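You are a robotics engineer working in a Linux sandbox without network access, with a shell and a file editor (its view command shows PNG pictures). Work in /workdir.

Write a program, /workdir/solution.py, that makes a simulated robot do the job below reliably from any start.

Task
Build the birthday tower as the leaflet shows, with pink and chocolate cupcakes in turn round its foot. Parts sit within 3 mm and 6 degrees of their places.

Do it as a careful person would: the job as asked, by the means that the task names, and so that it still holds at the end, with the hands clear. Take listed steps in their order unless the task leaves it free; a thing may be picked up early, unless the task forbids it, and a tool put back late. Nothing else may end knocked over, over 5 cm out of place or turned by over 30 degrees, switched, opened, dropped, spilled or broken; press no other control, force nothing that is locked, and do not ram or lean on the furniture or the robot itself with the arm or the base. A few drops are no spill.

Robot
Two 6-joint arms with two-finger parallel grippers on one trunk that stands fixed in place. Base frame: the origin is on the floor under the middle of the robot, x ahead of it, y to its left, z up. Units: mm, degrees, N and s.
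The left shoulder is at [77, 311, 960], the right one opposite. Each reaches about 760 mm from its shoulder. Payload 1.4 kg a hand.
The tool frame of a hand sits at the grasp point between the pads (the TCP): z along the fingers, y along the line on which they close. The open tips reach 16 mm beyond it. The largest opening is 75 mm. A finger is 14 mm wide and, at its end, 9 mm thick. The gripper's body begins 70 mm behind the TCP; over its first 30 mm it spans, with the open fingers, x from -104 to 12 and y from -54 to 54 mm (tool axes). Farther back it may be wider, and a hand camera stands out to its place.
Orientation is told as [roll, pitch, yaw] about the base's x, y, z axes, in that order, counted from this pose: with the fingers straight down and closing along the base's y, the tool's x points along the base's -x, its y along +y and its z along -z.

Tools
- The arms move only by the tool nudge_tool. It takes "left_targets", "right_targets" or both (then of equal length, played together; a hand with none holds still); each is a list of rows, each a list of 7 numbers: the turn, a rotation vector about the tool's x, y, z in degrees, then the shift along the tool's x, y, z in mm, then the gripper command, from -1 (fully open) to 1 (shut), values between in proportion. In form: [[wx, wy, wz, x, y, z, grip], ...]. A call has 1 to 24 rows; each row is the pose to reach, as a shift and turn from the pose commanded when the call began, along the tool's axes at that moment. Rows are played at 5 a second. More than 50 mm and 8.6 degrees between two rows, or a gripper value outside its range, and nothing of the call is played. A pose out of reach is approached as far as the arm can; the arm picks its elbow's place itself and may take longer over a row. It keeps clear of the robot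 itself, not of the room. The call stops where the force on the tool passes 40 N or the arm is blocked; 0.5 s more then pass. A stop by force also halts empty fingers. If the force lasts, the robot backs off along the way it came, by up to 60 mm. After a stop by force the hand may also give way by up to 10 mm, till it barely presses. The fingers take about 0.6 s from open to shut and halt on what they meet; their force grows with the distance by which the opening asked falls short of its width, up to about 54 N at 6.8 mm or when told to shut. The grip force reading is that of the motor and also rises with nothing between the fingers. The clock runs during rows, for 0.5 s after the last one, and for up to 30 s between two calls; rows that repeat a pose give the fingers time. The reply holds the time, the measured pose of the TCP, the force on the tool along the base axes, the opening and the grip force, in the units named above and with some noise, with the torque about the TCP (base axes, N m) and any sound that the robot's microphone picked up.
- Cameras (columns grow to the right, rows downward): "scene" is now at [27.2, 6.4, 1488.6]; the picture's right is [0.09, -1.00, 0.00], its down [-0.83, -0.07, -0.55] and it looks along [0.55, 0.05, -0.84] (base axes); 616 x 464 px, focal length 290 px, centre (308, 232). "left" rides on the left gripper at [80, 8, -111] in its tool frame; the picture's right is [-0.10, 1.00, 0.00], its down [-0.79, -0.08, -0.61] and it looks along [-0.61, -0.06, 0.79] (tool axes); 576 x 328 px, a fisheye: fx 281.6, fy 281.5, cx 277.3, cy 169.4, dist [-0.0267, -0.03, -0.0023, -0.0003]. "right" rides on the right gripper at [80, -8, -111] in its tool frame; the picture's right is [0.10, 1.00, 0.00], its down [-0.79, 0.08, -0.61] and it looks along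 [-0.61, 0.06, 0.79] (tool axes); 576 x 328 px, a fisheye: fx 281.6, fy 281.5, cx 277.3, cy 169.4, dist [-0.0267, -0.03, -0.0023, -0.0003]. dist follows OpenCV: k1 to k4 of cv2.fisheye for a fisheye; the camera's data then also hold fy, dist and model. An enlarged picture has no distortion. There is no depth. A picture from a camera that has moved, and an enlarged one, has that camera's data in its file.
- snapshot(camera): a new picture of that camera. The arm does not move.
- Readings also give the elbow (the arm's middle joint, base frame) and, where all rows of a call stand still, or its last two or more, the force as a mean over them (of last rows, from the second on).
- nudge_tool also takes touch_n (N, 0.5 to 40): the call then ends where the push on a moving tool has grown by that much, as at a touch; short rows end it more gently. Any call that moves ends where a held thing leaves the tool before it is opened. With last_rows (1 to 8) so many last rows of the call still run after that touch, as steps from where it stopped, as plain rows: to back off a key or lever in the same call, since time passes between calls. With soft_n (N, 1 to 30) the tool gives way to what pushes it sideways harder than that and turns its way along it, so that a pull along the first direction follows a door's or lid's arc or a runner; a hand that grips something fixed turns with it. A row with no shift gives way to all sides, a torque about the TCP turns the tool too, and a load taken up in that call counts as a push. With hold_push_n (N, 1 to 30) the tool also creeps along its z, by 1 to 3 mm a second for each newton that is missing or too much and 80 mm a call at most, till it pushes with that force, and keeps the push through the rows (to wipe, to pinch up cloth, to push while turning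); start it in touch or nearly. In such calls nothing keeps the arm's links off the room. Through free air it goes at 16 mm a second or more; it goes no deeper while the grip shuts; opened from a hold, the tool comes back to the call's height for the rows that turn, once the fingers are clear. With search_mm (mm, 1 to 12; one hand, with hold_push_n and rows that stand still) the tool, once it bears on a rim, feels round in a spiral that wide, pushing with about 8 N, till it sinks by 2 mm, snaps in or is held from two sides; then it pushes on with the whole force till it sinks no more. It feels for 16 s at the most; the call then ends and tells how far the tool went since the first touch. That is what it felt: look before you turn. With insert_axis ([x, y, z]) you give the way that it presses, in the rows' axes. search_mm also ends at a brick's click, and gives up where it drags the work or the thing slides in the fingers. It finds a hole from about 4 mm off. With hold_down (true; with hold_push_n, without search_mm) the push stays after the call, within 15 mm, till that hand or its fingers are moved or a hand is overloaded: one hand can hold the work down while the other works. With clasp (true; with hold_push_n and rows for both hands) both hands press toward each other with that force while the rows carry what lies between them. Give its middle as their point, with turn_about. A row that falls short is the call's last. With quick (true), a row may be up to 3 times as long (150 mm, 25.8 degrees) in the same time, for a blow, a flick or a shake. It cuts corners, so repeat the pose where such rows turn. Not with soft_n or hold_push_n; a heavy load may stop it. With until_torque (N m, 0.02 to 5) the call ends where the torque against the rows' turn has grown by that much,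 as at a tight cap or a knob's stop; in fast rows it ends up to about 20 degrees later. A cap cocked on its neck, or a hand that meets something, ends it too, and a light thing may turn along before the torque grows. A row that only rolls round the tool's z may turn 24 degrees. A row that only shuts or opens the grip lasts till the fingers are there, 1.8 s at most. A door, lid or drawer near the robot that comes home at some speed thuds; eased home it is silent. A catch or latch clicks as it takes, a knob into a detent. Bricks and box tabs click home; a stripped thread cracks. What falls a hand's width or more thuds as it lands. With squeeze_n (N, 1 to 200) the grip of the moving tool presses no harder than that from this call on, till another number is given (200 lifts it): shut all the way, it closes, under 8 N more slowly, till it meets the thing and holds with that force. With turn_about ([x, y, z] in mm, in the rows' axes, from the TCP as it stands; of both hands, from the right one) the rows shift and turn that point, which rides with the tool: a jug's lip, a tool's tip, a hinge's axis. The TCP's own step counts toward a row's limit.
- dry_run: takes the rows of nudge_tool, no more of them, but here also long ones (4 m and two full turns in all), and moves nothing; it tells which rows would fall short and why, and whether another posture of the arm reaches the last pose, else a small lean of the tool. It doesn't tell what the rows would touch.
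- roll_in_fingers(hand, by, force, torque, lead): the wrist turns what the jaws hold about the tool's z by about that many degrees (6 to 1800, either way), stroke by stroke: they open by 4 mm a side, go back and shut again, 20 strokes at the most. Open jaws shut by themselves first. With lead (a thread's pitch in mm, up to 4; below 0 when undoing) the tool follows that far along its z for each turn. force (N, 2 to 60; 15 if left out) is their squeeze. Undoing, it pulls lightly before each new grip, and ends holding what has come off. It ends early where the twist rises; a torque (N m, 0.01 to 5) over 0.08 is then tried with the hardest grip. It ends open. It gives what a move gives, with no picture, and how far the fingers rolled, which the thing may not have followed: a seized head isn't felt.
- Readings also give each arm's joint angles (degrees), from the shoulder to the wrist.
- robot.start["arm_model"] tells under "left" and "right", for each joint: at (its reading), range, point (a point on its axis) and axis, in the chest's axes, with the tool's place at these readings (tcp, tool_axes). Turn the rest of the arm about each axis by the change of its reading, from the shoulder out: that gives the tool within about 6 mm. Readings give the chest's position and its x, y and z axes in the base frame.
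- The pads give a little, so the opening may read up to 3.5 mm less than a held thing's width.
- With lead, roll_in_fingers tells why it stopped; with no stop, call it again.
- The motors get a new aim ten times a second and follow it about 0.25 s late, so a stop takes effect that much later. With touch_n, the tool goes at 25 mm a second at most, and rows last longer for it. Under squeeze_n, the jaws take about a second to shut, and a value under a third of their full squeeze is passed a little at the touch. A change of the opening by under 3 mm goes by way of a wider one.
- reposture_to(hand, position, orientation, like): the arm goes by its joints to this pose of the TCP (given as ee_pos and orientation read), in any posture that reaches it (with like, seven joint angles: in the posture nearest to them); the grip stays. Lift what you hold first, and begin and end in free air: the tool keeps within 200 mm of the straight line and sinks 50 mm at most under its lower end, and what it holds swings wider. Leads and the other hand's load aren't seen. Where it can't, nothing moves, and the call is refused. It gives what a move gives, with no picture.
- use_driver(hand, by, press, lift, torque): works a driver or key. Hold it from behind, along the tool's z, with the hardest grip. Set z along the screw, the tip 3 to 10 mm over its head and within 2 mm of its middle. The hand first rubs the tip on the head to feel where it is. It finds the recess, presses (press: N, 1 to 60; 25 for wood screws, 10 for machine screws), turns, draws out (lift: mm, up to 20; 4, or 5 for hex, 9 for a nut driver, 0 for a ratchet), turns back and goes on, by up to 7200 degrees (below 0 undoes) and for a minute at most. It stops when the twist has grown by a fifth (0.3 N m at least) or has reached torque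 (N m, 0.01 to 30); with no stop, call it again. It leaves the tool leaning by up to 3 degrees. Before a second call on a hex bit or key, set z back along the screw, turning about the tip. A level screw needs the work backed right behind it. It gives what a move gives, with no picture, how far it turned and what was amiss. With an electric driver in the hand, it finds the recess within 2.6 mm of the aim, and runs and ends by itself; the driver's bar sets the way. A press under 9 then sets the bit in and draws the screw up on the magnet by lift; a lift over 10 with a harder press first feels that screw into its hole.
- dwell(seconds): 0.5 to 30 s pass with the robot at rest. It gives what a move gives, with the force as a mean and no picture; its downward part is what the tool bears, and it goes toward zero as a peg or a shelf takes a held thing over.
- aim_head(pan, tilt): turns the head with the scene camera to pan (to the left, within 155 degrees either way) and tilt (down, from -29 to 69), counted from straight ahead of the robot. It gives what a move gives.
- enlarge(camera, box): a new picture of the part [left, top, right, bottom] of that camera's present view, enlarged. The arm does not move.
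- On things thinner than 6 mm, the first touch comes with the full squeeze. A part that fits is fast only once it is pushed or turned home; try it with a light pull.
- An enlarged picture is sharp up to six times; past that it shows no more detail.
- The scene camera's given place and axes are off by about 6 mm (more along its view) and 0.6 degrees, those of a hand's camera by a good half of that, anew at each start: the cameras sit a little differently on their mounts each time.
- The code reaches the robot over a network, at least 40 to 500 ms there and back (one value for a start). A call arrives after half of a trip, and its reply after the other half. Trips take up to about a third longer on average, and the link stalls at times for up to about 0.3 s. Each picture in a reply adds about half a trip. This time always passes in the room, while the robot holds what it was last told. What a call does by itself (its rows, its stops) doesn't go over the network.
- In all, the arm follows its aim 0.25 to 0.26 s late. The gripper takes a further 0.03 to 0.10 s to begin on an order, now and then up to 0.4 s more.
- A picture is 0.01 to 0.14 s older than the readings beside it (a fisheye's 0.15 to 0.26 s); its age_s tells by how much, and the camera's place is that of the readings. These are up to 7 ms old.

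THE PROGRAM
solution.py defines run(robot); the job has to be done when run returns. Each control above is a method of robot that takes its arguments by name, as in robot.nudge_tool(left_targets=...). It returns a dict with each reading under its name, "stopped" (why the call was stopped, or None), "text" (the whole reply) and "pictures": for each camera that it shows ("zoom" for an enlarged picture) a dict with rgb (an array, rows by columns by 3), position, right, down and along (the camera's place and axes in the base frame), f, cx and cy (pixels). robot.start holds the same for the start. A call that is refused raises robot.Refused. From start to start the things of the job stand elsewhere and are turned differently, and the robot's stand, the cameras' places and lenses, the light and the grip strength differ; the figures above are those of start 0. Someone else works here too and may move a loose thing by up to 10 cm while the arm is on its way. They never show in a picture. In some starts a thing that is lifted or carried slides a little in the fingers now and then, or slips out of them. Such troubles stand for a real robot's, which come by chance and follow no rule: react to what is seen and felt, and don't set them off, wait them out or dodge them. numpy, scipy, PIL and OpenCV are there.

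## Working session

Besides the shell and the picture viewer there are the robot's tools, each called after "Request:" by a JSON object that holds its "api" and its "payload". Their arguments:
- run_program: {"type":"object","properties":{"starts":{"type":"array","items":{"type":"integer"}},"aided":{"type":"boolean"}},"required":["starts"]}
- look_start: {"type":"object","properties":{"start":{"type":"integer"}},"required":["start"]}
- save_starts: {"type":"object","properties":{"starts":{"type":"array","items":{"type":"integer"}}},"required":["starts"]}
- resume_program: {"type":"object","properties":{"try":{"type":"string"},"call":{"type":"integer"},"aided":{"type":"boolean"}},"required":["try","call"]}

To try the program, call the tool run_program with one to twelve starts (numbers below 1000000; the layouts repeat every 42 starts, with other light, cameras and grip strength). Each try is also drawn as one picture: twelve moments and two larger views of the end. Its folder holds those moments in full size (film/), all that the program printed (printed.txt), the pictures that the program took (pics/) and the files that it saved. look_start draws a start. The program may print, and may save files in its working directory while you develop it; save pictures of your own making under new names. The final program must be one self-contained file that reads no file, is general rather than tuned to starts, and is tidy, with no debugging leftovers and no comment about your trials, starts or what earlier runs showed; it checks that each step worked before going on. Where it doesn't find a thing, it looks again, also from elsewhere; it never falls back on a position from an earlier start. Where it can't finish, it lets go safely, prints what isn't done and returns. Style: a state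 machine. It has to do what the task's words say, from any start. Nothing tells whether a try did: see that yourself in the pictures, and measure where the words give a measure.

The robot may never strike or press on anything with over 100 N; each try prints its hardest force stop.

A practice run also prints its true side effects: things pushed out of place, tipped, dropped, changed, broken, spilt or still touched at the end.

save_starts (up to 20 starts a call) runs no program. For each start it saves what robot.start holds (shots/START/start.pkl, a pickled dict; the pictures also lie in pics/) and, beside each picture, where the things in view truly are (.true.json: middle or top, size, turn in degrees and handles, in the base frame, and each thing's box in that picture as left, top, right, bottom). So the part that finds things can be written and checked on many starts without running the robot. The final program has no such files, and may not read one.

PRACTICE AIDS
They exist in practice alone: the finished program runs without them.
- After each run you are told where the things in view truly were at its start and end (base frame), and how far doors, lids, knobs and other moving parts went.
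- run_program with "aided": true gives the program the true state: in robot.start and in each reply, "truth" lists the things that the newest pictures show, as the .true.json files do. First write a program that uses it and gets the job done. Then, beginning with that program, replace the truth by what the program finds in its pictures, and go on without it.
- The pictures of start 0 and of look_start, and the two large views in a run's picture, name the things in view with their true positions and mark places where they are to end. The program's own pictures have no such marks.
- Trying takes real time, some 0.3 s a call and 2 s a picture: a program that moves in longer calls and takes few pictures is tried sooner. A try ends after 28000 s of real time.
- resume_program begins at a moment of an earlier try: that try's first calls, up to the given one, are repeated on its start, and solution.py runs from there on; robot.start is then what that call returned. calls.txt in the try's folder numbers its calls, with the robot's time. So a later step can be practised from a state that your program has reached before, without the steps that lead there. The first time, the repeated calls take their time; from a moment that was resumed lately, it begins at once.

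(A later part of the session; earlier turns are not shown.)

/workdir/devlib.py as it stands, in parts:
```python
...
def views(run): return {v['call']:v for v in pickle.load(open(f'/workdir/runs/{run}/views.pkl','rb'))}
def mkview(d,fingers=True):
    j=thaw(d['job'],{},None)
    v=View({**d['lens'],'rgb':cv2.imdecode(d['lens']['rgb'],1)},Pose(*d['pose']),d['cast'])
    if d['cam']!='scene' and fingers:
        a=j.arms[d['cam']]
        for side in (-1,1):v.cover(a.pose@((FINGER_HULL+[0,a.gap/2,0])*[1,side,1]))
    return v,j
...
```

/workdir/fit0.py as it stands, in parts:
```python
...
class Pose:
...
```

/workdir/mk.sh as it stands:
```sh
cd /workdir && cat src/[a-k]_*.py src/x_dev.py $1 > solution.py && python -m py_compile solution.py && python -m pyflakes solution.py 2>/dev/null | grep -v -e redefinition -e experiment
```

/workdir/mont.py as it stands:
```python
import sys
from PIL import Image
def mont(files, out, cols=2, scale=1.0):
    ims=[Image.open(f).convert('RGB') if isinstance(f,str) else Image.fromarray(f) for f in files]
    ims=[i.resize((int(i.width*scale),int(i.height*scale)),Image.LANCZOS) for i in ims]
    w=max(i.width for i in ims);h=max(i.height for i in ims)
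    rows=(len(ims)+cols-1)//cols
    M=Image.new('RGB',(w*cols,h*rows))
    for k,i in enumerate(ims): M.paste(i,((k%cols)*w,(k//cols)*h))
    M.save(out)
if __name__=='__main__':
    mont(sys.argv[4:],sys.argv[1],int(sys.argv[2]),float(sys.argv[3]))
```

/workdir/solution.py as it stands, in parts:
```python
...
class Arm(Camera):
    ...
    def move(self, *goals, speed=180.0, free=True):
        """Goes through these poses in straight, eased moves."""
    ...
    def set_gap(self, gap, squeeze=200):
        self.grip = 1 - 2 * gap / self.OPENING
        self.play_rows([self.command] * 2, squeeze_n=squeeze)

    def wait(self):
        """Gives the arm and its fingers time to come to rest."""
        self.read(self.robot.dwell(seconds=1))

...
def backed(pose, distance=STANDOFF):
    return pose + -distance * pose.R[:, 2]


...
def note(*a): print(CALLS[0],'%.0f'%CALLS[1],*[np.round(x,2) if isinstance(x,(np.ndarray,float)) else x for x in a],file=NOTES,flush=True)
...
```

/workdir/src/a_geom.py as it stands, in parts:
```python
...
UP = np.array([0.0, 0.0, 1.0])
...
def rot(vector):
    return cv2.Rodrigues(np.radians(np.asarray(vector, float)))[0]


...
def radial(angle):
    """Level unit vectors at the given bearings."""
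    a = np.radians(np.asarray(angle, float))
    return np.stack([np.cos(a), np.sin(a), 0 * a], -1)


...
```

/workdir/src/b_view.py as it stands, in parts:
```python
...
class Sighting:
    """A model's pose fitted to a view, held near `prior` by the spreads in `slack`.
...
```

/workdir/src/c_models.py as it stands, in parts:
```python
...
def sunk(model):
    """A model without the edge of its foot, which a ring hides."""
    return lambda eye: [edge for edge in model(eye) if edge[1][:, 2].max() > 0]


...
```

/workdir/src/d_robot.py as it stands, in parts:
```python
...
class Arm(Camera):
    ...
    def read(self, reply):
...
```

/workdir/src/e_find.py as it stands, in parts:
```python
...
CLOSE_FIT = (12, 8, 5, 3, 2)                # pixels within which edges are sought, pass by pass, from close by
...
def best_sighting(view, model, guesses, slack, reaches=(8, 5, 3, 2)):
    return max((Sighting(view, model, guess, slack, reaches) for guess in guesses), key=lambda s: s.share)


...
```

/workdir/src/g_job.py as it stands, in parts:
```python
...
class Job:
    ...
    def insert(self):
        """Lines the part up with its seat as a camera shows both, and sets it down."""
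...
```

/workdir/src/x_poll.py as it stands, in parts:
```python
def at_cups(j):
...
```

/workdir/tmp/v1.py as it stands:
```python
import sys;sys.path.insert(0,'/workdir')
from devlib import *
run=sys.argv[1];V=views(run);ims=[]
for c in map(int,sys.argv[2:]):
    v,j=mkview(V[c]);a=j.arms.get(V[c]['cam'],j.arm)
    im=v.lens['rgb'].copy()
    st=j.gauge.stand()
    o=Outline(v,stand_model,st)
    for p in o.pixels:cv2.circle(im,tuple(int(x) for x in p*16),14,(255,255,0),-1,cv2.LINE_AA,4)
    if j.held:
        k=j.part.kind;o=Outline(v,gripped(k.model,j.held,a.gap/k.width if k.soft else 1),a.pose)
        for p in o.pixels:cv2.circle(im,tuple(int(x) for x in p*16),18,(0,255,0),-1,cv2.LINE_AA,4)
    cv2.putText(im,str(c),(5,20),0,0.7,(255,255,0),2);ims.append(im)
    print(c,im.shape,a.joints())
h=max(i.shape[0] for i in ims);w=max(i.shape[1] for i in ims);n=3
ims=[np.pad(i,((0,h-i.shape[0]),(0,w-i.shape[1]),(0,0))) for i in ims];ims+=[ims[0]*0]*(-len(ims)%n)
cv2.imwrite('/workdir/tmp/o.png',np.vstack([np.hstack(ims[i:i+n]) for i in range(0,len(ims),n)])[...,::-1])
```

```bash
cd /workdir; export OMP_NUM_THREADS=1; awk '$1>=285 && $1<=368' runs/063_start43/notes.txt | grep -v -e lagging -e TEXT -e STOPPED -e 'survey [pc]' -e seated | cut -c1-150
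```

```text
286 548 stand left 0.92 [ 1.5   1.66  0.21 -0.06  0.08  0.81]
286 548 STATE choose
286 548 plan chocolate cupcake [305.79 208.5  744.  ] 3 6.89 25.0
286 548 STATE fetch
289 557 part 0.88 [ 0.27 -1.2  -2.34  0.05 -0.01 -0.04]
293 564   settle 3 [-1.18  0.86  0.6 ] [-0.82  0.32 -0.35] [-0.33  0.04  0.43]
294 566 trouble stopped in row 2 (left hand): the held thing left the tool; the commanded pose is now the measured one [-3.46  0.82 -0.57  0.14  0.75 
296 569 cradle [42.2 42.2 42.2] 1.4
296 569 gap 42.2 [-0.46  0.04 -0.24 -0.41 -0.04  0.41]
297 571 STATE carry
297 571 carry 7.46 1.06
298 576 STATE insert
299 576 held 1.0 [-0.94 -0.45  0.22 -0.47 -0.44  0.29] 42.2 1.1
299 576 in hand [-0.39 -0.23  0.63 -0.36 -0.6  -0.06]
299 576 stand left 0.9 [-0.58 -0.61  0.08 -0.15 -0.04  0.06]
299 576 seat [ 0.05  0.53 16.85] 0.48
302 580   settle 2 [-1.81  0.47 -0.13] [-0.63  0.34 -0.05] [ 0.14 -0.11 -0.25]
303 582 insert [ 0.   -0.23 -1.04] [0.05 0.09 0.05]
304 582 grip (0.8666666666666667, -0.556833720071495) (0.896551724137931, -0.5759577777010918)
304 582 STATE release
308 586 placed 0.89 [ 0.51  0.6  -0.51 -0.03 -0.23 -0.02]
308 586 STATE choose
308 586 STATE turn
308 586 turn [69.3 69.3  0. ] -90.68 [436.36 -12.35 762.  ] (0, 20) 6.34
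311 593 stand left 0.85 [-0.72 -0.9   0.22 -0.04 -0.08 -0.03]
314 599   settle 2 [-0.93  0.32 -7.78] [-0.55  0.48 -0.34] [ 0.03 -0.34 -0.32]
315 600 ring gap 48.8
319 609 lag [8.16 4.18 0.   0.   0.   3.6 ]
321 611 stand left 0.93 [ 3.04  2.13  0.1  -0.08  0.13  0.89]
321 611 STATE choose
321 611 plan chocolate cupcake [385.63 283.09 744.  ] 0 6.89 25.0
321 611 STATE fetch
324 620 part 0.91 [-0.93 -0.14 -0.71  0.04  0.04 -1.32]
326 624   settle 1 [-0.99  0.36 -0.56] [ 0.64  0.11 -0.14] [-0.18 -0.32  0.68]
327 625 trouble stopped in row 2 (left hand): the held thing left the tool; the commanded pose is now the measured one [-0.15 -0.05  0.06  0.14  0.05 
334 637 cradle [45.6 40.3 42.8 40.6 41.6 42.2 42.2 42.2] 0.7
334 637 gap 42.2 [ 1.44 -0.16 -0.02 -0.2  -0.55  0.64]
335 639 STATE carry
335 639 carry 7.29 0.99
336 645 STATE insert
337 645 held 0.34 [-1.16 -0.15 -0.8  -0.14 -0.34  0.08] 42.3 0.5
337 645 slid 0.7 [ 8.14  0.1   8.55 -0.03 34.16  0.01]
337 645 in hand [ -0.38   0.09 -14.58   6.62   1.8    0.11]
337 645 stand left 0.92 [-0.33 -0.63 -0.3  -0.05  0.01 -0.04]
337 645 seat [1.64 3.76 3.61] 6.76
345 657   settle 6 [ 2.21 -0.76  2.84] [ 0.7  -0.11 -1.73] [-0.14  0.21  0.29]
346 659 insert [-2.06 -0.72  1.67] [ 0.25 -0.18  0.06]
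347 659 grip (0.6052631578947368, 0.5587832020199812) (0.6666666666666666, 0.20006089426101425)
347 659 STATE release
351 664 placed 0.7 [-1.62 -1.95  1.96 -0.21  2.35  0.03]
351 664 STATE choose
351 664 STATE turn
351 664 turn [-69.3  69.3   0. ] -94.08 [436.36 -12.35 762.  ] (0, 20) 6.34
355 672 stand left 0.87 [ 0.42  1.17  0.57 -0.01 -0.01  0.11]
357 677   settle 1 [ 1.62 -0.43 -6.16] [-0.53  0.06 -0.14] [-0.15  0.28 -0.41]
358 678 ring gap 48.5
362 687 lag [5.96 5.96 0.   0.   0.   3.46]
364 689 stand left 0.92 [1.14 2.84 0.01 0.03 0.03 0.31]
364 689 STATE choose
364 689 plan chocolate cupcake [456.94 246.64 744.  ] 1 6.89 25.0
364 689 STATE fetch
367 697 part 0.98 [-1.06 -0.03 -0.44  0.04  0.02  1.13]
368 700   settle 0 [-0.41  0.4  -1.14] [-0.41  0.4  -1.14] [-0.18  0.08 -0.03]
```

```bash
cd /workdir; export OMP_NUM_THREADS=1; python tmp/v1.py 063_start43 324 337 347 351 355 379
```

```text
324 (576, 576, 3) [  3.61   7.27 139.47   8.87  90.69   1.93]
337 (576, 576, 3) [ 26.44  34.06 101.19  28.97  70.78 -49.91]
347 (576, 576, 3) [ 24.21  31.39 108.    21.04  64.62 -50.29]
351 (576, 576, 3) [ 20.93  23.98 108.08  29.98  63.39 -53.96]
355 (576, 576, 3) [ 52.15  36.13  91.13  43.54 107.22  61.12]
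379 (576, 576, 3) [ 26.32  32.99 102.63  28.56  69.53 -50.95]
```

View /workdir/tmp/o.png

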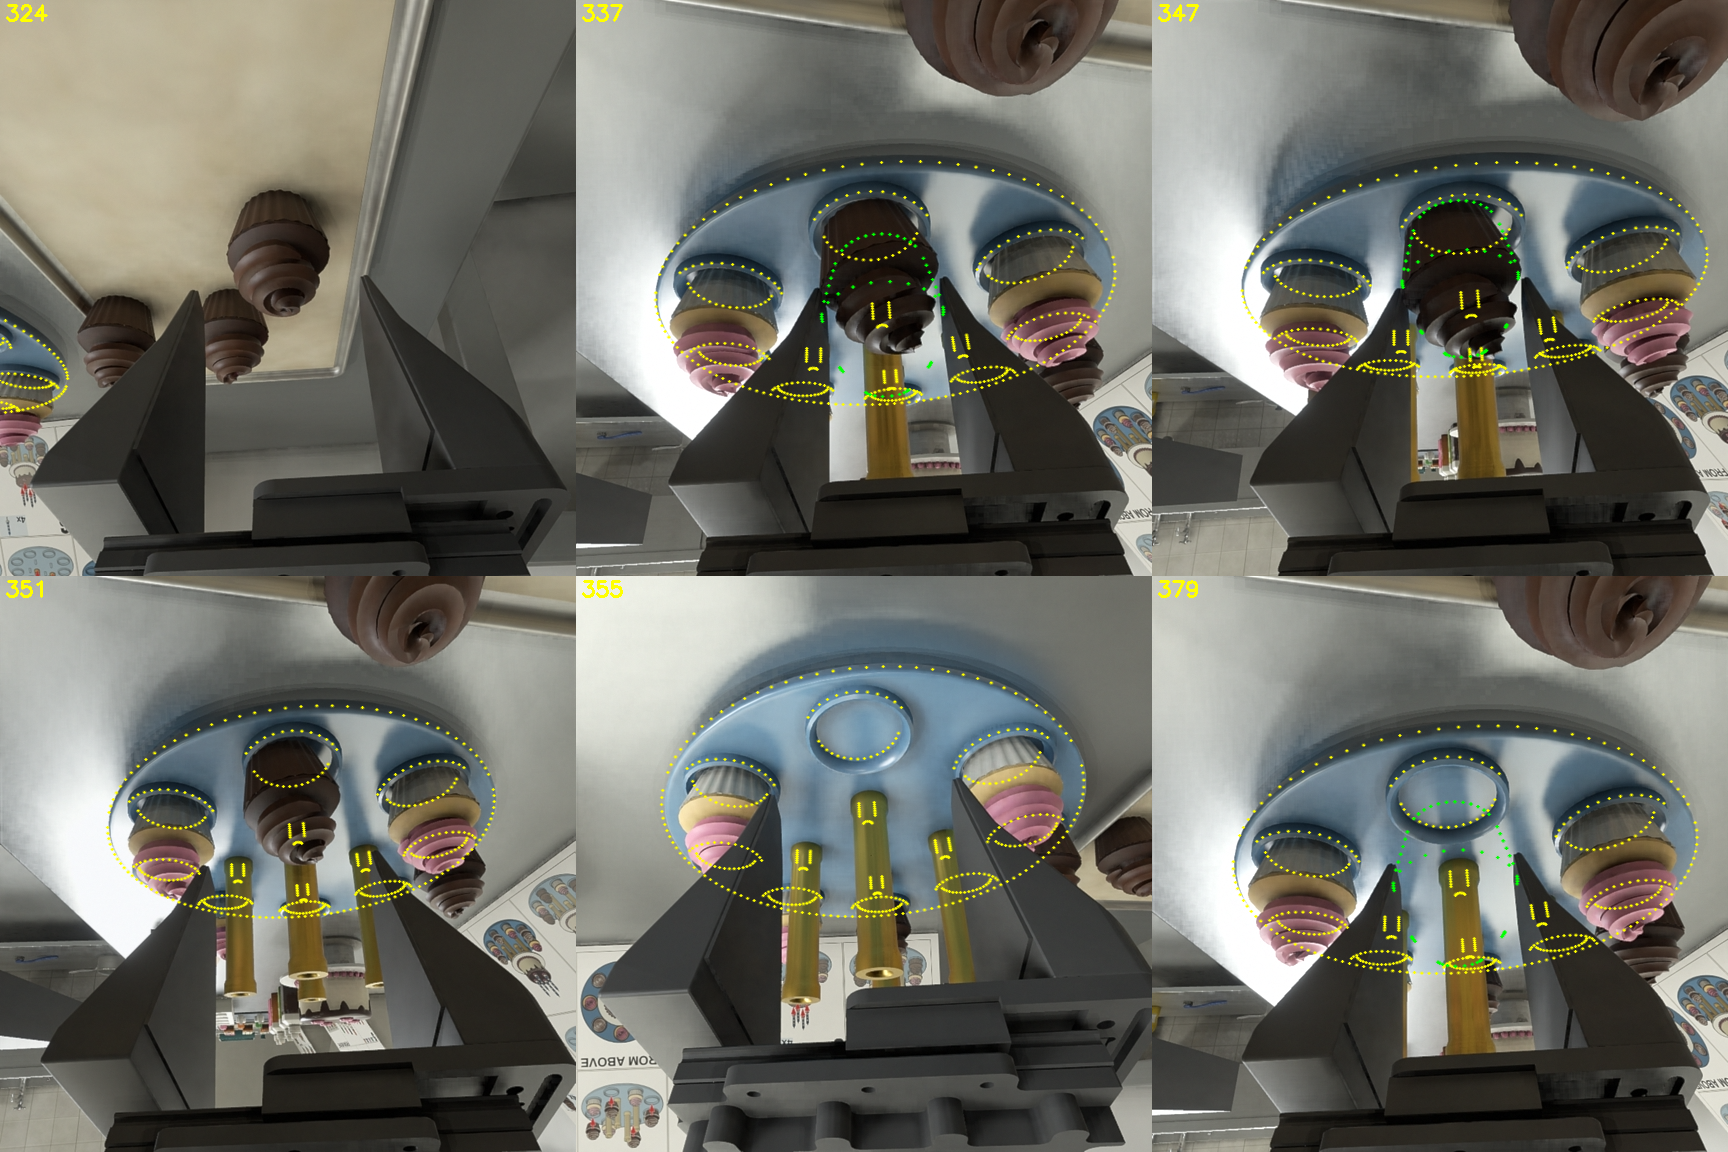

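```bash
cd /workdir; export OMP_NUM_THREADS=1; for m in '1>3' '2>1' '3>1' '3>2' '3>3'; do echo $m; grep -h "HOLD $m" runs/060_start*/notes.txt | cut -d' ' -f5-6,8,11-12 | tr '\n' ';'; echo; done; cat > tmp/q3.py <<'E'
import sys;sys.path.insert(0,'/workdir')
from devlib import *
rows=[]
for d in sorted(sum([glob.glob(f'runs/{r}_start*') for r in sys.argv[1:]],[])):
    run=d[5:];t=open(d+'/notes.txt').read().split('\n');V=views(run)
    for l in t:
        if ' placed ' not in l:continue
        c=int(l.split()[0]);v,j=mkview(V[c]);p=j.part
        if not p.kind.soft:continue
        pose=j.layout.pose(p);m=sunk(p.kind.model)
        a=Sighting(v,m,pose,[3,3,1.5,2,2,5],CLOSE_FIT)
        # seated against leaning on the rim
        gs=[Pose(pose.p+UP*2.6+2.5*radial(b+180),rot(np.cross(UP,radial(b))*9)@pose.R) for b in range(0,360,45)]
        S=[Sighting(v,m,g,[1.5,1.5,0.5,2,2,5],CLOSE_FIT) for g in gs];b=max(S,key=lambda s:s.share)
        s0=Sighting(v,m,pose,[2,2,0.5,0.5,0.5,5],CLOSE_FIT)
        f=Sighting(v,m,a.pose,[3,3,3,8,8,5],CLOSE_FIT)
        rows.append((b.share-s0.share,run,c,p.kind.name[:4],round(a.share,2),round(s0.share,2),round(b.share,2),round(b.pose.tilt,1),'free',round(f.share,2),round(f.pose.tilt,1),(f.pose.p-pose.p).round(1)))
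rows.sort(key=lambda r:-r[0])
print(len(rows))
for r in rows[:14]:print('%.2f'%r[0],*r[1:])
print('by tilt')
for r in sorted(rows,key=lambda r:-r[10])[:10]:print('%.2f'%r[0],*r[1:])
E
python tmp/q3.py 063 057 052 2>&1 | tail -30
```

```text
1>3
42.2/1.1 37.8/4.2 37.8/3.7 37.8/3.7 ;42.2/1.3 38.9/13.4 37.1/4.2 37.1/4.8 ;41.5/1.9 39.0/13.6 37.2/5.8 37.3/5.2 ;40.3/2.6 40.3/2.6 40.3/2.4 40.3/2.1 ;43.4/0.4 38.5/3.8 38.6/3.8 38.6/3.5 ;0.0/0.1 0.0/0.0 0.0/0.1 0.0/0.2 DENT;41.7/1.1 38.0/4.2 38.0/4.4 38.0/3.3 ;43.6/0.6 40.1/2.7 40.1/2.9 40.1/3.3 ;42.6/1.2 38.6/3.3 38.6/4.1 38.6/4.0 ;40.8/1.5 36.8/5.1 36.8/4.9 36.8/4.7 ;40.9/2.4 34.2/16.4 34.6/5.3 34.6/5.2 ;41.6/2.0 37.2/4.3 37.2/5.7 37.2/5.1 ;41.3/2.1 37.7/1.2 37.8/3.9 37.8/4.2 ;41.1/1.6 37.8/4.2 37.8/4.1 37.8/4.1 ;39.3/2.0 39.3/2.6 39.3/2.3 39.3/2.4 ;
2>1
38.8/3.4 38.2/2.8 38.2/2.8 38.2/3.7 ;38.5/3.2 38.5/2.8 38.5/2.8 38.5/2.7 ;41.7/2.3 41.6/1.9 41.6/1.5 41.6/2.1 ;41.8/1.9 41.2/1.6 41.2/1.7 41.2/1.5 ;40.7/2.5 40.7/1.3 40.7/1.4 40.7/2.1 ;40.5/1.7 40.5/2.1 40.5/1.7 40.5/1.3 ;40.1/3.0 40.1/2.6 40.1/2.7 40.1/2.7 ;39.2/2.8 39.2/2.5 39.2/3.3 39.2/2.5 ;38.7/2.8 38.8/3.2 38.8/3.1 38.8/2.4 ;36.4/2.9 36.7/3.4 36.7/3.2 36.7/2.8 DENT;38.3/4.2 38.4/3.0 38.4/3.3 38.4/2.9 ;41.2/1.4 41.2/2.2 41.2/1.9 41.2/1.3 ;38.0/3.6 38.0/4.2 38.0/3.5 38.0/3.5 ;39.1/3.6 39.3/2.1 39.3/3.2 39.3/2.3 ;
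3>1
38.7/2.7 38.9/2.3 38.9/2.9 38.8/3.2 ;38.9/3.8 38.3/2.8 38.3/3.1 38.3/2.3 ;41.4/2.8 41.3/2.2 41.3/2.1 41.3/2.0 ;42.1/13.6 38.7/3.3 38.7/3.6 38.7/2.7 ;42.8/1.2 38.9/3.3 38.9/3.1 38.9/3.4 ;38.9/1.8 39.0/1.9 0.0/42.1 0.0/42.4 ;39.2/2.9 39.2/2.6 39.2/2.8 38.8/3.3 ;41.1/2.2 40.9/2.0 40.9/1.6 40.9/1.6 ;39.9/4.6 39.8/3.0 39.4/2.9 39.4/3.0 ;38.5/3.8 38.5/3.2 38.5/2.9 38.5/3.1 ;38.9/2.7 38.9/2.5 38.9/2.2 38.9/2.3 ;39.3/3.7 39.0/3.0 39.0/2.3 39.0/2.8 ;38.9/3.8 38.8/2.8 38.9/2.9 38.9/2.6 ;38.9/3.6 38.8/2.9 38.8/3.3 38.8/3.0 ;39.0/3.3 38.9/2.4 38.9/2.4 38.9/2.9 ;
3>2
38.2/2.1 38.6/3.2 38.6/2.6 38.6/2.8 ;40.5/11.3 39.2/3.1 39.2/3.4 39.2/3.4 ;41.5/2.3 41.4/1.5 41.4/2.1 41.4/2.3 ;40.1/4.9 39.5/2.8 39.5/2.7 39.5/2.5 ;39.1/3.8 38.8/3.3 38.8/3.3 38.8/3.0 ;39.1/3.0 39.1/3.1 39.1/2.4 39.1/3.2 ;41.2/2.2 41.2/1.9 41.2/1.9 41.2/2.5 ;39.1/3.7 39.3/3.2 39.3/3.4 39.3/2.7 ;38.8/2.9 38.7/3.2 38.7/2.9 38.7/3.0 ;39.5/3.8 39.2/3.1 39.2/2.8 39.2/2.4 ;39.3/3.5 38.9/2.7 38.9/3.0 38.9/2.7 ;40.1/3.1 40.1/3.2 40.1/2.4 40.1/2.6 ;38.8/3.0 38.6/3.5 38.6/2.8 38.6/3.1 ;39.2/1.8 39.2/2.1 39.0/2.6 39.0/2.6 ;
3>3
38.8/3.4 38.8/2.7 38.8/3.1 38.8/3.3 ;39.1/2.8 39.1/2.3 39.2/2.4 39.2/3.0 ;40.2/4.8 39.9/2.9 39.9/3.1 39.9/2.5 ;35.9/3.8 36.0/3.5 36.0/3.5 36.0/3.0 DENT;39.3/4.9 38.9/3.4 38.9/3.6 38.9/3.1 ;38.9/2.8 38.8/2.8 35.3/7.5 35.3/7.0 ;39.0/2.7 39.0/3.2 39.0/2.8 39.0/2.4 ;39.9/4.1 39.4/3.1 39.4/3.6 39.4/2.5 ;41.1/2.2 41.3/1.7 41.3/1.5 41.3/1.8 ;38.5/2.6 38.5/3.1 38.5/2.7 38.5/2.7 ;39.3/3.0 39.3/2.3 39.3/2.3 39.3/2.5 ;39.2/4.1 39.0/3.0 39.0/2.8 39.0/2.6 ;39.0/4.5 38.5/2.6 38.5/3.0 38.5/2.9 ;39.5/2.7 39.5/2.9 39.5/2.4 39.5/2.5 ;39.0/2.6 39.0/3.3 37.0/3.9 37.0/3.8 ;
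207
0.26 063_start43 351 choc 0.7 0.61 0.87 8.0 free 0.98 9.7 [-4.4 -1.7  2.4]
0.20 057_start24 439 choc 0.63 0.61 0.8 9.9 free 0.65 3.1 [ 1.5  0.9 -2.1]
0.08 063_start43 202 pink 0.71 0.74 0.82 4.3 free 0.77 0.7 [ 2.1 -2.7  0.4]
0.07 057_start20 476 choc 0.76 0.67 0.74 5.3 free 0.74 2.3 [ 1.7 -4.5 -1. ]
0.06 052_start21 251 pink 0.76 0.77 0.84 4.2 free 0.77 0.9 [ 0.7 -1.9  1.1]
0.05 057_start43 217 pink 0.77 0.77 0.82 5.6 free 0.77 0.7 [ 0.3 -0.4  0.2]
0.05 057_start43 326 pink 0.42 0.35 0.4 7.3 free 0.4 2.1 [-2.7 -4.1  0.5]
0.05 057_start63 181 pink 0.77 0.74 0.79 6.9 free 0.84 2.6 [ 0.6 -1.1 -1.9]
0.05 057_start64 200 pink 0.76 0.76 0.81 4.4 free 0.77 1.5 [ 2.3 -1.6  1.4]
0.05 057_start64 223 pink 0.87 0.85 0.9 2.4 free 0.87 0.5 [-0.4  1.   0.2]
0.04 052_start23 395 choc 0.89 0.87 0.91 6.1 free 0.89 1.8 [-0.8 -1.3 -0.3]
0.04 063_start24 420 choc 0.78 0.78 0.83 7.9 free 0.78 1.1 [ 3.1 -0.8 -1. ]
0.04 063_start26 301 choc 0.87 0.87 0.91 6.2 free 0.87 1.7 [ 0.7 -1.5  0.3]
0.04 063_start50 453 choc 0.91 0.59 0.63 5.0 free 0.96 6.8 [ 3.2 -6.1 -2. ]
by tilt
0.26 063_start43 351 choc 0.7 0.61 0.87 8.0 free 0.98 9.7 [-4.4 -1.7  2.4]
0.00 052_start21 354 choc 0.39 0.61 0.61 6.5 free 0.59 7.5 [ 2.   3.3 -2.8]
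0.04 063_start50 453 choc 0.91 0.59 0.63 5.0 free 0.96 6.8 [ 3.2 -6.1 -2. ]
-0.15 063_start20 450 choc 0.72 0.7 0.54 10.1 free 0.83 5.0 [ 1.4 -3.6 -3.4]
-0.13 063_start51 439 choc 0.76 0.78 0.65 2.8 free 0.91 4.9 [ 3.5 -5.4 -2.2]
-0.09 052_start20 410 choc 0.67 0.65 0.57 10.3 free 0.74 4.8 [ 3.3 -2.7 -2.1]
-0.11 052_start23 174 pink 0.94 0.92 0.81 7.2 free 0.81 4.5 [-1.3 -0.5  0.7]
0.02 057_start63 297 pink 0.66 0.65 0.66 4.9 free 0.73 3.9 [ 3.5 -2.2 -2.9]
-0.09 057_start22 422 choc 0.8 0.78 0.7 8.1 free 0.93 3.6 [ 0.3 -1.3 -2.5]
-0.15 063_start43 420 choc 0.76 0.74 0.59 8.5 free 0.89 3.5 [-0.4 -2.5 -3.2]
```

```bash
cd /workdir; for m in '4>1' '4>2' '4>4'; do echo $m; grep -h "HOLD $m" runs/060_start*/notes.txt | cut -d' ' -f5-6,8,11-12 | tr '\n' ';'; echo; done; cat > src/x_t.py <<'E'
MODES=[1];REPS=12
def experiment(j):
    modes=cycle(MODES)
    for arm,part,goto in at_cups(j):
        F=lambda:j.robot.last['left_grasp_force'];q=next(modes)
        try:
            for rep in range(REPS):
                if rep%3==2:
                    arm.move(backed(arm.pose),speed=60)
                    if not goto():break
                if rep%3==2 or not rep:tool=arm.pose
                log=[];st=False
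                def lg():log.append('%.1f/%.1f'%(arm.gap,F()))
                arm.set_gap(0,q);lg();arm.wait();lg()
                if arm.gap<20:break
                up=tool+UP*58
                for goal,speed in ((up,50),(Pose(up.p+[-20,-30,70],rot(UP*15)@up.R),130),(up,130),(tool+UP*0.5,40)):
                    try:arm.move(goal,speed=speed)
                    except Setback:st='mv'
                    lg()
                note('HOLD',f'A{q}',*log,'STOP'*bool(st));low=arm.gap;arm.set_gap(58)
                if low<36.5:break
        except Setback as e:note('SETBACK',e)
E
cat src/x_poll.py src/x_t.py > tmp/xt.py; sh mk.sh tmp/xt.py; tail -3 solution.py
```

```text
4>1
39.7/11.6 37.8/3.7 37.8/3.8 37.8/3.7 ;38.3/2.8 38.3/2.8 38.3/2.8 38.5/3.2 ;40.9/2.9 40.8/2.2 40.8/2.0 40.8/2.4 ;39.2/3.8 38.9/2.9 34.0/4.9 34.0/5.6 ;39.0/3.3 38.7/3.0 38.7/3.7 38.7/3.1 ;39.0/3.3 38.8/2.8 38.8/2.8 38.7/3.1 ;40.3/2.2 37.1/5.1 37.0/4.9 37.0/4.7 ;40.2/2.7 35.8/15.5 33.5/5.5 33.6/5.0 DENT;39.9/3.1 39.9/3.1 39.9/2.5 39.9/2.3 ;38.2/3.0 38.9/2.8 38.9/2.7 38.9/2.7 ;39.1/10.5 37.7/4.4 37.7/3.7 37.7/3.8 ;38.9/3.5 39.1/3.5 39.1/3.0 39.1/2.9 ;38.9/2.7 38.9/3.0 38.9/2.6 38.9/2.6 ;38.9/3.3 39.0/2.8 38.6/3.3 38.8/2.8 ;39.2/3.0 39.2/3.2 39.0/2.8 39.0/2.3 ;
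4>2
39.1/2.8 39.1/3.0 39.1/2.2 39.1/2.0 ;40.1/2.6 40.0/2.6 40.0/2.7 40.0/2.6 ;39.5/3.3 39.5/2.4 0.0/43.0 0.0/42.4 ;40.6/2.2 37.7/4.9 37.7/4.9 37.7/4.8 ;38.5/3.4 38.5/2.8 38.5/3.5 38.5/2.7 ;38.8/2.8 38.8/2.9 38.8/3.0 38.8/3.6 ;39.7/2.8 39.8/2.9 39.8/2.9 39.8/3.0 ;40.5/11.3 38.4/3.3 37.9/3.6 38.0/3.9 ;39.4/2.0 36.3/5.9 36.3/5.6 36.3/5.1 ;41.1/9.9 38.4/3.3 38.4/3.7 38.4/3.0 ;38.9/4.1 39.0/2.3 39.0/2.6 39.0/3.0 ;39.2/3.2 39.2/3.2 39.2/3.6 39.2/3.4 ;39.4/2.9 39.4/2.4 39.4/2.8 39.4/2.5 ;38.8/2.4 38.8/3.4 38.8/2.5 38.8/2.4 ;
4>4
39.6/2.7 36.5/5.6 36.5/5.8 36.5/6.0 ;38.3/2.9 38.5/3.1 38.5/3.1 38.5/2.7 ;41.2/12.7 39.6/3.0 39.6/3.0 39.6/3.4 ;0.1/17.5 0.1/18.0 0.1/18.2 0.1/17.8 DENT;39.5/2.7 39.5/3.4 39.5/2.8 39.5/3.0 ;39.6/2.4 35.8/6.3 35.8/6.3 35.8/6.2 ;39.3/3.1 39.3/3.7 39.3/3.4 39.3/3.2 ;39.3/2.7 39.3/2.4 39.3/3.0 39.3/2.9 ;40.6/9.7 39.4/2.9 39.4/2.8 39.4/3.0 ;38.8/2.6 38.8/2.9 38.8/3.5 38.8/2.7 ;39.2/1.9 38.6/3.6 38.0/3.7 38.1/3.2 ;39.2/4.8 38.5/3.1 38.5/3.1 38.5/3.6 ;39.0/3.7 38.9/2.9 38.9/2.9 38.9/2.9 ;39.8/2.3 36.8/5.5 36.8/5.6 36.9/4.8 ;39.3/3.1 39.2/2.6 39.2/2.6 39.2/2.8 ;
                note('HOLD',f'A{q}',*log,'STOP'*bool(st));low=arm.gap;arm.set_gap(58)
                if low<36.5:break
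        except Setback as e:note('SETBACK',e)
```

Request:
{"api": "run_program", "payload": {"starts": [24,45]}}

```text
start 24: the program ran to its end; ended at 1504 s after 784 calls; force stops 0; side effects: none; picture: runs/064_start24/film.png
truly, at the start (base frame, mm): blue tower stand middle [605.0, -77.0, 759.0], turned -87.0 degrees; pink cupcake middle [492.0, 250.0, 769.0], turned -10.0 degrees; chocolate cupcake middle [479.0, 173.0, 769.0], turned 37.0 degrees; pink cupcake middle [553.0, 160.0, 769.0], turned 84.0 degrees; chocolate cupcake middle [567.0, 236.0, 769.0], turned 131.0 degrees; pink cupcake middle [642.0, 223.0, 769.0], turned 178.0 degrees; chocolate cupcake middle [628.0, 146.0, 769.0], turned -135.0 degrees; pink cupcake middle [717.0, 209.0, 769.0], turned -88.0 degrees; chocolate cupcake middle [718.0, 131.0, 769.0], turned 21.0 degrees; gold pillar middle [504.0, -311.0, 809.0], turned -100.0 degrees; striped candle middle [455.0, -303.0, 786.0], turned -100.0 degrees; gold pillar middle [496.0, -359.0, 809.0], turned -100.0 degrees; striped candle middle [447.0, -350.0, 786.0], turned -100.0 degrees; gold pillar middle [488.0, -406.0, 809.0], turned -100.0 degrees; striped candle middle [438.0, -397.0, 786.0], turned -100.0 degrees; gold pillar middle [480.0, -453.0, 809.0], turned -100.0 degrees
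truly, at the end (base frame, mm): blue tower stand middle [605.0, -77.0, 759.0], turned -87.0 degrees; pink cupcake middle [492.0, 253.0, 769.0], turned -13.0 degrees; chocolate cupcake middle [474.0, 174.0, 769.0], turned 34.0 degrees; pink cupcake middle [547.0, 157.0, 769.0], turned 87.0 degrees; chocolate cupcake middle [537.0, 246.0, 769.0], turned 124.0 degrees; pink cupcake middle [645.0, 224.0, 769.0], turned -175.0 degrees; chocolate cupcake middle [633.0, 146.0, 769.0], turned -136.0 degrees; pink cupcake middle [717.0, 210.0, 769.0], turned -88.0 degrees; chocolate cupcake middle [718.0, 131.0, 769.0], turned 21.0 degrees; gold pillar middle [504.0, -311.0, 809.0], turned -100.0 degrees; striped candle middle [455.0, -303.0, 786.0], turned -100.0 degrees; gold pillar middle [496.0, -359.0, 809.0], turned -100.0 degrees; striped candle middle [447.0, -350.0, 786.0], turned -100.0 degrees; gold pillar middle [488.0, -406.0, 809.0], turned -100.0 degrees; striped candle middle [438.0, -397.0, 786.0], turned -100.0 degrees; gold pillar middle [480.0, -453.0, 809.0], turned -100.0 degrees

start 45: the program ran to its end; ended at 985 s after 566 calls; force stops 0; side effects: tw cupcake2 broken; picture: runs/064_start45/film.png
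truly, at the start (base frame, mm): blue tower stand middle [496.0, -82.0, 759.0], turned 86.0 degrees; pink cupcake middle [378.0, 236.0, 769.0], turned 150.0 degrees; chocolate cupcake middle [410.0, 138.0, 769.0], turned 52.0 degrees; pink cupcake middle [486.0, 144.0, 769.0], turned 99.0 degrees; chocolate cupcake middle [480.0, 222.0, 769.0], turned 146.0 degrees; pink cupcake middle [555.0, 228.0, 769.0], turned -167.0 degrees; chocolate cupcake middle [563.0, 125.0, 769.0], turned -156.0 degrees; pink cupcake middle [639.0, 247.0, 769.0], turned -56.0 degrees; chocolate cupcake middle [641.0, 132.0, 769.0], turned -178.0 degrees; gold pillar middle [406.0, -294.0, 809.0], turned -94.0 degrees; striped candle middle [356.0, -291.0, 786.0], turned -94.0 degrees; gold pillar middle [403.0, -342.0, 809.0], turned -94.0 degrees; striped candle middle [353.0, -338.0, 786.0], turned -94.0 degrees; gold pillar middle [399.0, -390.0, 809.0], turned -94.0 degrees; striped candle middle [349.0, -386.0, 786.0], turned -94.0 degrees; gold pillar middle [396.0, -438.0, 809.0], turned -94.0 degrees
truly, at the end (base frame, mm): blue tower stand middle [496.0, -82.0, 759.0], turned 86.0 degrees; pink cupcake middle [405.0, 208.0, 769.0], turned 152.0 degrees; chocolate cupcake middle [421.0, 133.0, 769.0], turned 54.0 degrees; pink cupcake middle [489.0, 144.0, 769.0], turned 92.0 degrees; chocolate cupcake middle [478.0, 221.0, 769.0], turned 151.0 degrees; pink cupcake middle [558.0, 222.0, 769.0], turned -171.0 degrees; chocolate cupcake middle [539.0, 134.0, 769.0], turned -167.0 degrees; pink cupcake middle [639.0, 249.0, 769.0], turned -56.0 degrees; chocolate cupcake middle [641.0, 134.0, 769.0], turned -178.0 degrees; gold pillar middle [406.0, -294.0, 809.0], turned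 -94.0 degrees; striped candle middle [356.0, -291.0, 786.0], turned -94.0 degrees; gold pillar middle [403.0, -342.0, 809.0], turned -94.0 degrees; striped candle middle [353.0, -338.0, 786.0], turned -94.0 degrees; gold pillar middle [399.0, -390.0, 809.0], turned -94.0 degrees; striped candle middle [349.0, -386.0, 786.0], turned -94.0 degrees; gold pillar middle [396.0, -438.0, 809.0], turned -94.0 degrees
```

```bash
cd /workdir; python - <<'E'
import glob,numpy as np
for run in sorted(glob.glob('runs/064_*')):
    print(run);row=[]
    for l in list(open(run+'/notes.txt')):
        w=l.split()
        if len(w)>3 and w[2]=='CUP':
            name=w[3][:4]+' '+' '.join(l[l.index('[')+1:].split()[:2])
        if len(w)>3 and w[2]=='HOLD':
            v=np.array([[float(x) for x in p.split('/')] for p in w[4:] if '/' in p])
            odd=np.ptp(v[1:,0])>0.8 or 'STOP' in l or v[:,0].min()<38
            print('\n  '+name+' <'+' '.join(w[4:])+'>' if odd else '%.1f/%.1f'%(v[-1,0],v[1:,1].mean()),end=' ')
        elif 'SETBACK' in l or 'Error' in l:print('\n  ',l.strip()[:120])
    print()
E
```

```text
runs/064_start24

  choc 472.22 173.42 <38.0/8.7 37.1/4.9 37.1/5.4 37.1/5.3 37.1/4.7 37.1/5.5> 41.7/1.6 39.2/3.0 42.7/1.1 41.1/1.8 39.7/2.6 41.3/1.7 41.7/1.3 42.6/0.9 40.0/2.1 41.7/1.6 40.7/1.7 43.2/1.0 41.6/1.7 43.3/1.1 41.6/1.6 43.4/0.8 42.1/1.6 41.1/1.9 41.5/1.6 43.3/0.9 41.8/1.5 41.0/1.9 41.6/1.8 43.3/1.0 41.2/1.5 40.4/2.4 42.6/1.2 41.2/1.5 41.6/1.6 42.6/1.0 41.2/1.6 42.4/1.1 41.0/1.9 41.5/1.5 43.6/0.7 42.0/1.5 41.1/2.0 43.6/0.5 40.8/1.9 39.8/2.4 41.5/1.4 40.7/1.8 41.3/1.7 41.3/1.5 41.4/1.7 
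  choc 561.83 238.03 <43.6/0.5 43.6/0.5 32.5/0.1 0.0/0.1 0.0/0.0 0.0/0.0 STOP> 
  choc 622.51 147.91 <41.9/2.8 41.8/1.7 41.8/1.6 41.8/1.6 41.8/1.7 41.8/1.9 STOP> 
  choc 622.51 147.91 <41.3/2.1 41.3/1.4 41.3/2.4 41.3/2.4 41.3/2.3 41.3/2.2 STOP> 
  choc 622.45 148.9 <41.6/2.3 41.6/1.9 41.6/1.7 41.6/1.7 41.6/1.3 41.6/2.1 STOP> 
  choc 622.45 148.9 <42.1/2.5 42.0/1.4 42.0/1.5 42.0/1.5 42.0/1.3 42.0/1.5 STOP> 
  choc 622.45 148.9 <38.3/7.1 37.7/5.2 37.7/4.8 37.7/4.8 37.7/4.6 37.7/5.3 STOP> 
  choc 622.16 148.96 <42.1/2.3 42.0/1.6 42.0/1.5 42.0/1.5 42.0/1.5 42.0/1.8 STOP> 
  choc 622.16 148.96 <40.6/3.0 40.6/2.0 40.6/3.3 40.6/3.3 40.6/1.9 40.6/2.4 STOP> 
  choc 622.16 148.96 <40.7/2.2 40.7/2.3 40.7/2.3 40.7/2.3 40.7/2.4 40.7/2.1 STOP> 
  choc 622.93 149.38 <40.1/3.5 40.1/2.5 40.1/2.2 40.1/2.2 40.1/2.8 40.1/2.7 STOP> 
  choc 622.93 149.38 <40.4/3.5 40.3/2.7 40.3/2.9 40.3/2.9 40.3/2.5 40.3/2.4 STOP> 
  choc 622.93 149.38 <41.8/2.0 41.8/1.7 41.8/1.3 41.8/1.3 41.8/1.7 41.8/1.4 STOP> 
  choc 621.19 149.96 <42.2/2.7 42.1/1.5 42.1/1.7 42.1/1.7 42.1/1.8 42.1/1.8 STOP> 40.9/2.1 41.2/1.5 41.5/1.5 42.8/0.6 41.1/1.6 42.4/1.1 42.3/1.1 40.9/1.7 
  pink 637.1 225.9 <42.0/0.8 42.0/0.3 42.0/0.8 42.0/0.8 42.0/0.7 42.0/0.8 STOP> 
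  pink 637.1 225.9 <42.3/0.7 42.3/0.9 42.3/1.6 42.3/1.6 42.3/0.6 42.3/0.9 STOP> 
  pink 637.1 225.9 <38.5/2.5 38.6/2.5 38.5/2.8 38.5/2.8 38.5/3.1 38.5/3.2 STOP> 42.1/0.8 
runs/064_start45
43.1/0.7 
  choc 413.83 140.3 <43.0/0.6 43.0/0.7 38.6/1.9 38.6/2.6 38.6/2.6 38.6/3.2> 42.0/1.0 42.2/0.9 42.6/0.9 42.4/0.6 41.9/0.9 42.0/0.9 38.7/2.8 42.2/1.3 42.2/0.8 42.1/1.2 43.4/1.3 40.6/2.6 43.6/0.9 41.3/2.2 40.3/2.3 43.8/0.8 39.8/2.6 40.6/2.6 43.0/1.1 40.7/2.2 40.3/2.5 
  choc 479.69 224.03 <40.0/2.0 34.8/16.7 35.8/5.6 35.8/4.8 35.8/4.8 35.8/5.2> 39.4/3.2 41.3/2.3 40.9/2.2 
  pink 488.65 146.4 <40.0/13.8 37.1/3.8 38.3/3.7 38.3/4.0 38.3/3.7 38.3/3.8> 41.8/1.8 
  pink 489.78 145.49 <41.2/1.5 41.2/2.3 38.4/3.6 38.4/3.9 38.4/4.2 38.4/4.3> 
  pink 489.78 145.49 <40.5/4.7 34.4/8.5 30.5/6.2 31.0/5.1 31.0/4.4 31.0/4.6> 43.7/0.9 43.7/0.7 39.8/2.7 41.2/1.7 41.6/1.2 39.9/2.3 39.5/2.5 40.2/2.2 41.4/1.3 42.5/0.7 41.0/1.8 41.4/1.5 43.0/0.6 42.5/0.9 40.8/1.4 
  choc 568.01 127.01 <42.6/1.2 42.4/0.9 41.1/12.9 40.9/1.6 40.9/1.6 41.0/2.8> 42.4/0.8 40.3/2.2 42.5/1.0 42.1/1.1 42.1/1.2 41.7/1.0 
  choc 565.73 126.9 <43.3/1.6 43.3/0.4 38.6/0.6 38.6/0.6 38.6/0.8 22.2/0.1 STOP> 
```

```bash
cd /workdir; export OMP_NUM_THREADS=1; grep -l "astray" runs/*/notes.txt | tr '\n' ' '; cat > tmp/q3.py <<'E'
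import sys;sys.path.insert(0,'/workdir')
from devlib import *
rows=[];t0=time.time()
for d in sorted(sum([glob.glob(f'runs/{r}_start*') for r in sys.argv[1:]],[])):
    run=d[5:];t=open(d+'/notes.txt').read().split('\n')
    try:V=views(run)
    except:continue
    for l in t:
        if ' placed ' not in l:continue
        c=int(l.split()[0])
        try:v,j=mkview(V[c])
        except Exception as e:continue
        p=j.part;kind=p.kind
        if not kind.soft:continue
        pose=j.layout.pose(p);m=sunk(p.kind.model)
        a=Sighting(v,m,pose,[3,3,1.5,2,2,5],CLOSE_FIT)
        gs=[Pose(pose.p+UP*2.6+2.5*radial(b+180),rot(np.cross(UP,radial(b))*9)@pose.R) for b in range(0,360,60)]
        f=best_sighting(v,m,gs+[a.pose],[3,3,3,8,8,5],CLOSE_FIT)
        g=Sighting(v,m,a.pose,[3,3,3,8,8,5],CLOSE_FIT)
        rows.append((run,c,p.kind.name[:4],round(a.share,2),'multi',round(f.share,2),round(f.pose.tilt,1),(f.pose.p-pose.p).round(1),'free',round(g.share,2),round(g.pose.tilt,1),(g.pose.p-pose.p).round(1)))
print(len(rows),time.time()-t0)
for r in rows:
    if (r[6]>5 and r[7][2]>0.5 and r[5]>r[3]+0.05) or (r[10]>5 and r[11][2]>0.5) or r[3]<0.55:print(*r)
E
python tmp/q3.py 063 057 052 051 '04?' 2>&1 | tail -50
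```

```text
runs/042_start13/notes.txt runs/052_start21/notes.txt runs/057_start43/notes.txt Traceback (most recent call last):
  File "/workdir/tmp/q3.py", line 5, in <module>
    run=d[5:];t=open(d+'/notes.txt').read().split('\n')
                ~~~~^^^^^^^^^^^^^^^^
FileNotFoundError: [Errno 2] No such file or directory: 'runs/040_start1/notes.txt'
```

```bash
cd /workdir; sed -n '/^def best_sighting/,/^def /p' src/b_view.py; for s in 20 43 21 24 50 51 26 22; do echo "== $s"; awk '/STATE fetch_cake/{f=1} /placed/{if(f){print;exit}} f' runs/063_start$s/notes.txt | grep -e above -e pillars -e 'stand scene' -e 'insert \[' -e placed -e SETB -e 'carry [0-9-]' -e ' seat ' | cut -d' ' -f1,3- | tr -s ' ' | cut -c1-120; done | head -90; grep -B12 "SETBACK the left hand" runs/063_start20/notes.txt | cut -c1-140
```

```text
== 20
470 carry 2.88 0.78
474 pillars (0.82, [-0.5, -1.9, 3.3]) (1.0, [-0.1, -2.3, 3.1])
475 above 0.89 [-3.04 0.7 -0. 0.54 0.24 -1.46]
475 stand scene 0.27 [ 0.97 -0.1 -1.1 0.3 0.17 0.15]
475 seat [-4.44 4.82 16.18] 1.13
484 insert [ 5.05 7.22 16.01] [-2.56 2.83 -0.39]
486 pillars (0.73, [0.1, -0.9, 4.9]) (0.96, [1.2, -1.6, 4.3])
487 above 0.87 [-0.18 -0.88 -0. -0.17 0.11 -0.15]
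487 stand scene 0.3 [-0.09 -0.28 0.37 0.76 0.11 0.53]
487 seat [ 3.96 5.63 17.29] 2.34
493 insert [ 4.28 6.52 15.75] [-1.47 2.41 0.02]
495 pillars (0.66, [-0.8, -1.1, 5.2]) (0.89, [8.5, -3.4, 2.0])
496 above 0.91 [ 0.15 -0.11 -0. 0.07 -0.05 0.03]
496 stand scene 0.21 [21.41 -2.12 5.87 8.08 6.89 -5.65]
496 seat [ 4.09 6.26 16.96] 1.85
504 insert [ 1.63 4.49 15.65] [-1.03 2.3 0.1 ]
506 pillars (0.95, [-0.1, -0.9, 2.8]) (1.0, [0.1, -1.7, 3.0])
507 above 0.88 [-0.31 0.04 -0. -0.13 0.05 -0.08]
507 stand scene 0.39 [ 8.35 -1.45 -6.66 0.59 2.04 -1.13]
507 seat [-0.54 2.7 16.71] 1.5
512 insert [ 6.5 5.72 15.58] [-1.61 2.37 0.07]
514 pillars (0.69, [-0.4, -2.0, 5.6]) (0.89, [8.2, -4.3, 2.0])
515 above 0.9 [ 0.2 0.75 -0. 0.08 -0.03 0.05]
515 stand scene 0.34 [18.48 -1.82 12.22 9.12 7.57 -5.13]
515 seat [ 5.47 5.23 16.82] 1.96
518 insert [ 3.49 5.95 15.69] [-1.5 2.63 -0. ]
519 SETBACK the cake does not go into its seat
522 carry 2.14 2.74
525 pillars (0.77, [-0.2, -1.8, 4.0]) (1.0, [0.0, -2.5, 4.0])
526 above 0.86 [-0.22 -0.15 -0. 0.19 0.03 -0.03]
526 stand scene 0.28 [ 1.35 -0.32 -2.63 0.14 -0.49 -0. ]
526 seat [ 0.23 -1.9 15.87] 1.11
534 insert [0.77 1.08 5.71] [-0.6 1.14 0.17]
539 placed 0.88 [-0.04 -0.73 0.28 0.02 -0.22 0.07]
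== 43
470 carry 7.35 0.78
473 pillars (0.93, [-0.3, 3.0, 1.2]) (0.97, [-0.1, 0.7, 1.6])
474 above 0.93 [-3.64 -5.58 0. -0.09 -0.38 -2.95]
474 stand scene 0.93 [-0.67 -0.28 0.76 0.29 0.37 0.01]
474 seat [-3.04 -3.36 16.7 ] 0.77
477 insert [ 0.18 -0.21 3.11] [-0.35 1.23 -0.4 ]
482 placed 0.93 [ 0.01 -0.41 0.75 -0.11 -0.4 0.52]
== 21
439 carry 3.29 0.57
441 pillars (0.72, [-0.6, -0.6, 2.5]) (0.95, [-0.1, -0.5, 1.5])
442 above 0.94 [-3.04 -2.71 0. -0.18 -0.34 -0.89]
442 stand scene 0.97 [-0.57 -0.26 0.23 0.33 0.44 -0.01]
442 seat [-5.16 -2.05 16.8 ] 0.64
446 insert [0.51 0.72 2.34] [-0.37 0.08 -0.32]
450 placed 0.96 [ 0.26 0.15 0.51 -0.14 -0.38 0.21]
== 24
473 carry 2.88 0.64
476 pillars (0.84, [-0.8, -0.1, 1.8]) (0.58, [2.7, -2.0, -2.4])
477 above 0.83 [-3.1 -1.04 -0. 0.41 0.27 -0.34]
477 stand scene 0.12 [-0.37 -0.03 -0.07 0.09 -0.07 -0. ]
477 seat [-5.73 -0.87 18.46] 0.42
482 insert [0.78 1.04 3.53] [-0.22 0.67 -0.01]
487 placed 0.85 [ 1.01 0.59 0.28 -0.14 -0.08 0.08]
== 50
473 carry 4.74 1.72
476 pillars (0.77, [0.8, -0.5, 2.6]) (0.93, [1.3, 0.3, 1.8])
477 above 0.82 [-6.63 0.78 -0. 0.35 -0.48 1.98]
477 stand scene 0.38 [ 0.88 -0.22 0.05 0.76 0.47 0.2 ]
477 seat [-4.13 -1.99 22.54] 1.34
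484 insert [2.3 2.65 3.35] [0.15 0.14 0.04]
489 placed 0.9 [ 0.84 0.37 0.46 -0.07 -0.02 0.22]
== 51
458 carry 4.6 0.3
461 pillars (0.81, [0.7, -0.3, 1.1]) (0.8, [1.4, -0.7, 1.5])
462 above 0.93 [ 1.24 -0.51 -0. 0.41 0.43 6.33]
462 stand scene 0.62 [ 1.26 -0.14 -1.51 0.19 0.19 0.2 ]
462 seat [ 8.85 4.38 19.56] 1.38
467 insert [0.64 0.91 3.88] [-0.22 0.87 0.47]
472 placed 0.94 [ 1.13 -0.01 -0.02 -0.03 -0.15 0.04]
== 26
417 carry 2.88 0.8
419 pillars (0.85, [3.1, -1.9, 1.5]) (0.78, [3.4, -2.5, 1.4])
420 above 0.85 [-6.81 -0.87 -0. 0.42 0.24 2.74]
420 stand scene 0.28 [ 3.11 -0.41 -0.19 1.21 1.23 -0.38]
420 seat [-1.8 -1.08 20.73] 0.76
426 insert [1.25 1.59 3.33] [-0.42 0.73 0.15]
431 placed 0.84 [ 1.47 -0.64 -0.2 0.03 -0.28 0.24]
== 22
453 carry 6.23 0.65
455 pillars (0.93, [-0.5, -0.5, 1.6]) (0.93, [0.6, 7.1, 0.3])
456 above 0.97 [-1.63 -0.68 -0. -0.25 -0.38 -1.61]
456 stand scene 0.9 [-1.05 -0.4 1.61 -0.31 -0.02 -0.15]
456 seat [-0.66 1.26 19.34] 0.82
459 insert [2.2 0.76 2.38] [-0.21 0.56 -0.13]
185 344 turn [-69.3  69.3   0. ] -46.94 [504.45 -53.34 762.  ] (10, 20) 6.34
188 348 stand left 0.82 [-1.01 -0.32  0.23  0.   -0.18 -0.09]
191 354   settle 2 [-1.75  1.69 -8.93] [-1.28  1.29 -0.66] [-0.09 -0.11  0.28]
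192 355 ring gap 48.2
195 360 lag [5.83 2.53 0.   0.   0.   1.78]
196 362 lagging [ 0.04  0.97 -0.97 -1.13  0.22  0.15]
198 364 stand left 0.92 [ 1.2   0.67  0.54 -0.06 -0.11 -0.04]
198 364 STATE choose
198 364 STATE turn
198 364 turn [-69.3 -69.3   0. ] -88.74 [504.45 -53.34 762.  ] (0, 20) 6.34
201 371 stand left 0.89 [-1.46 -0.07 -3.36 -0.   -0.04  0.14]
203 376 lagging [ 0.    0.66 -0.   -0.38 -0.    0.26]
213 390 SETBACK the left hand does not come to rest in its place
```

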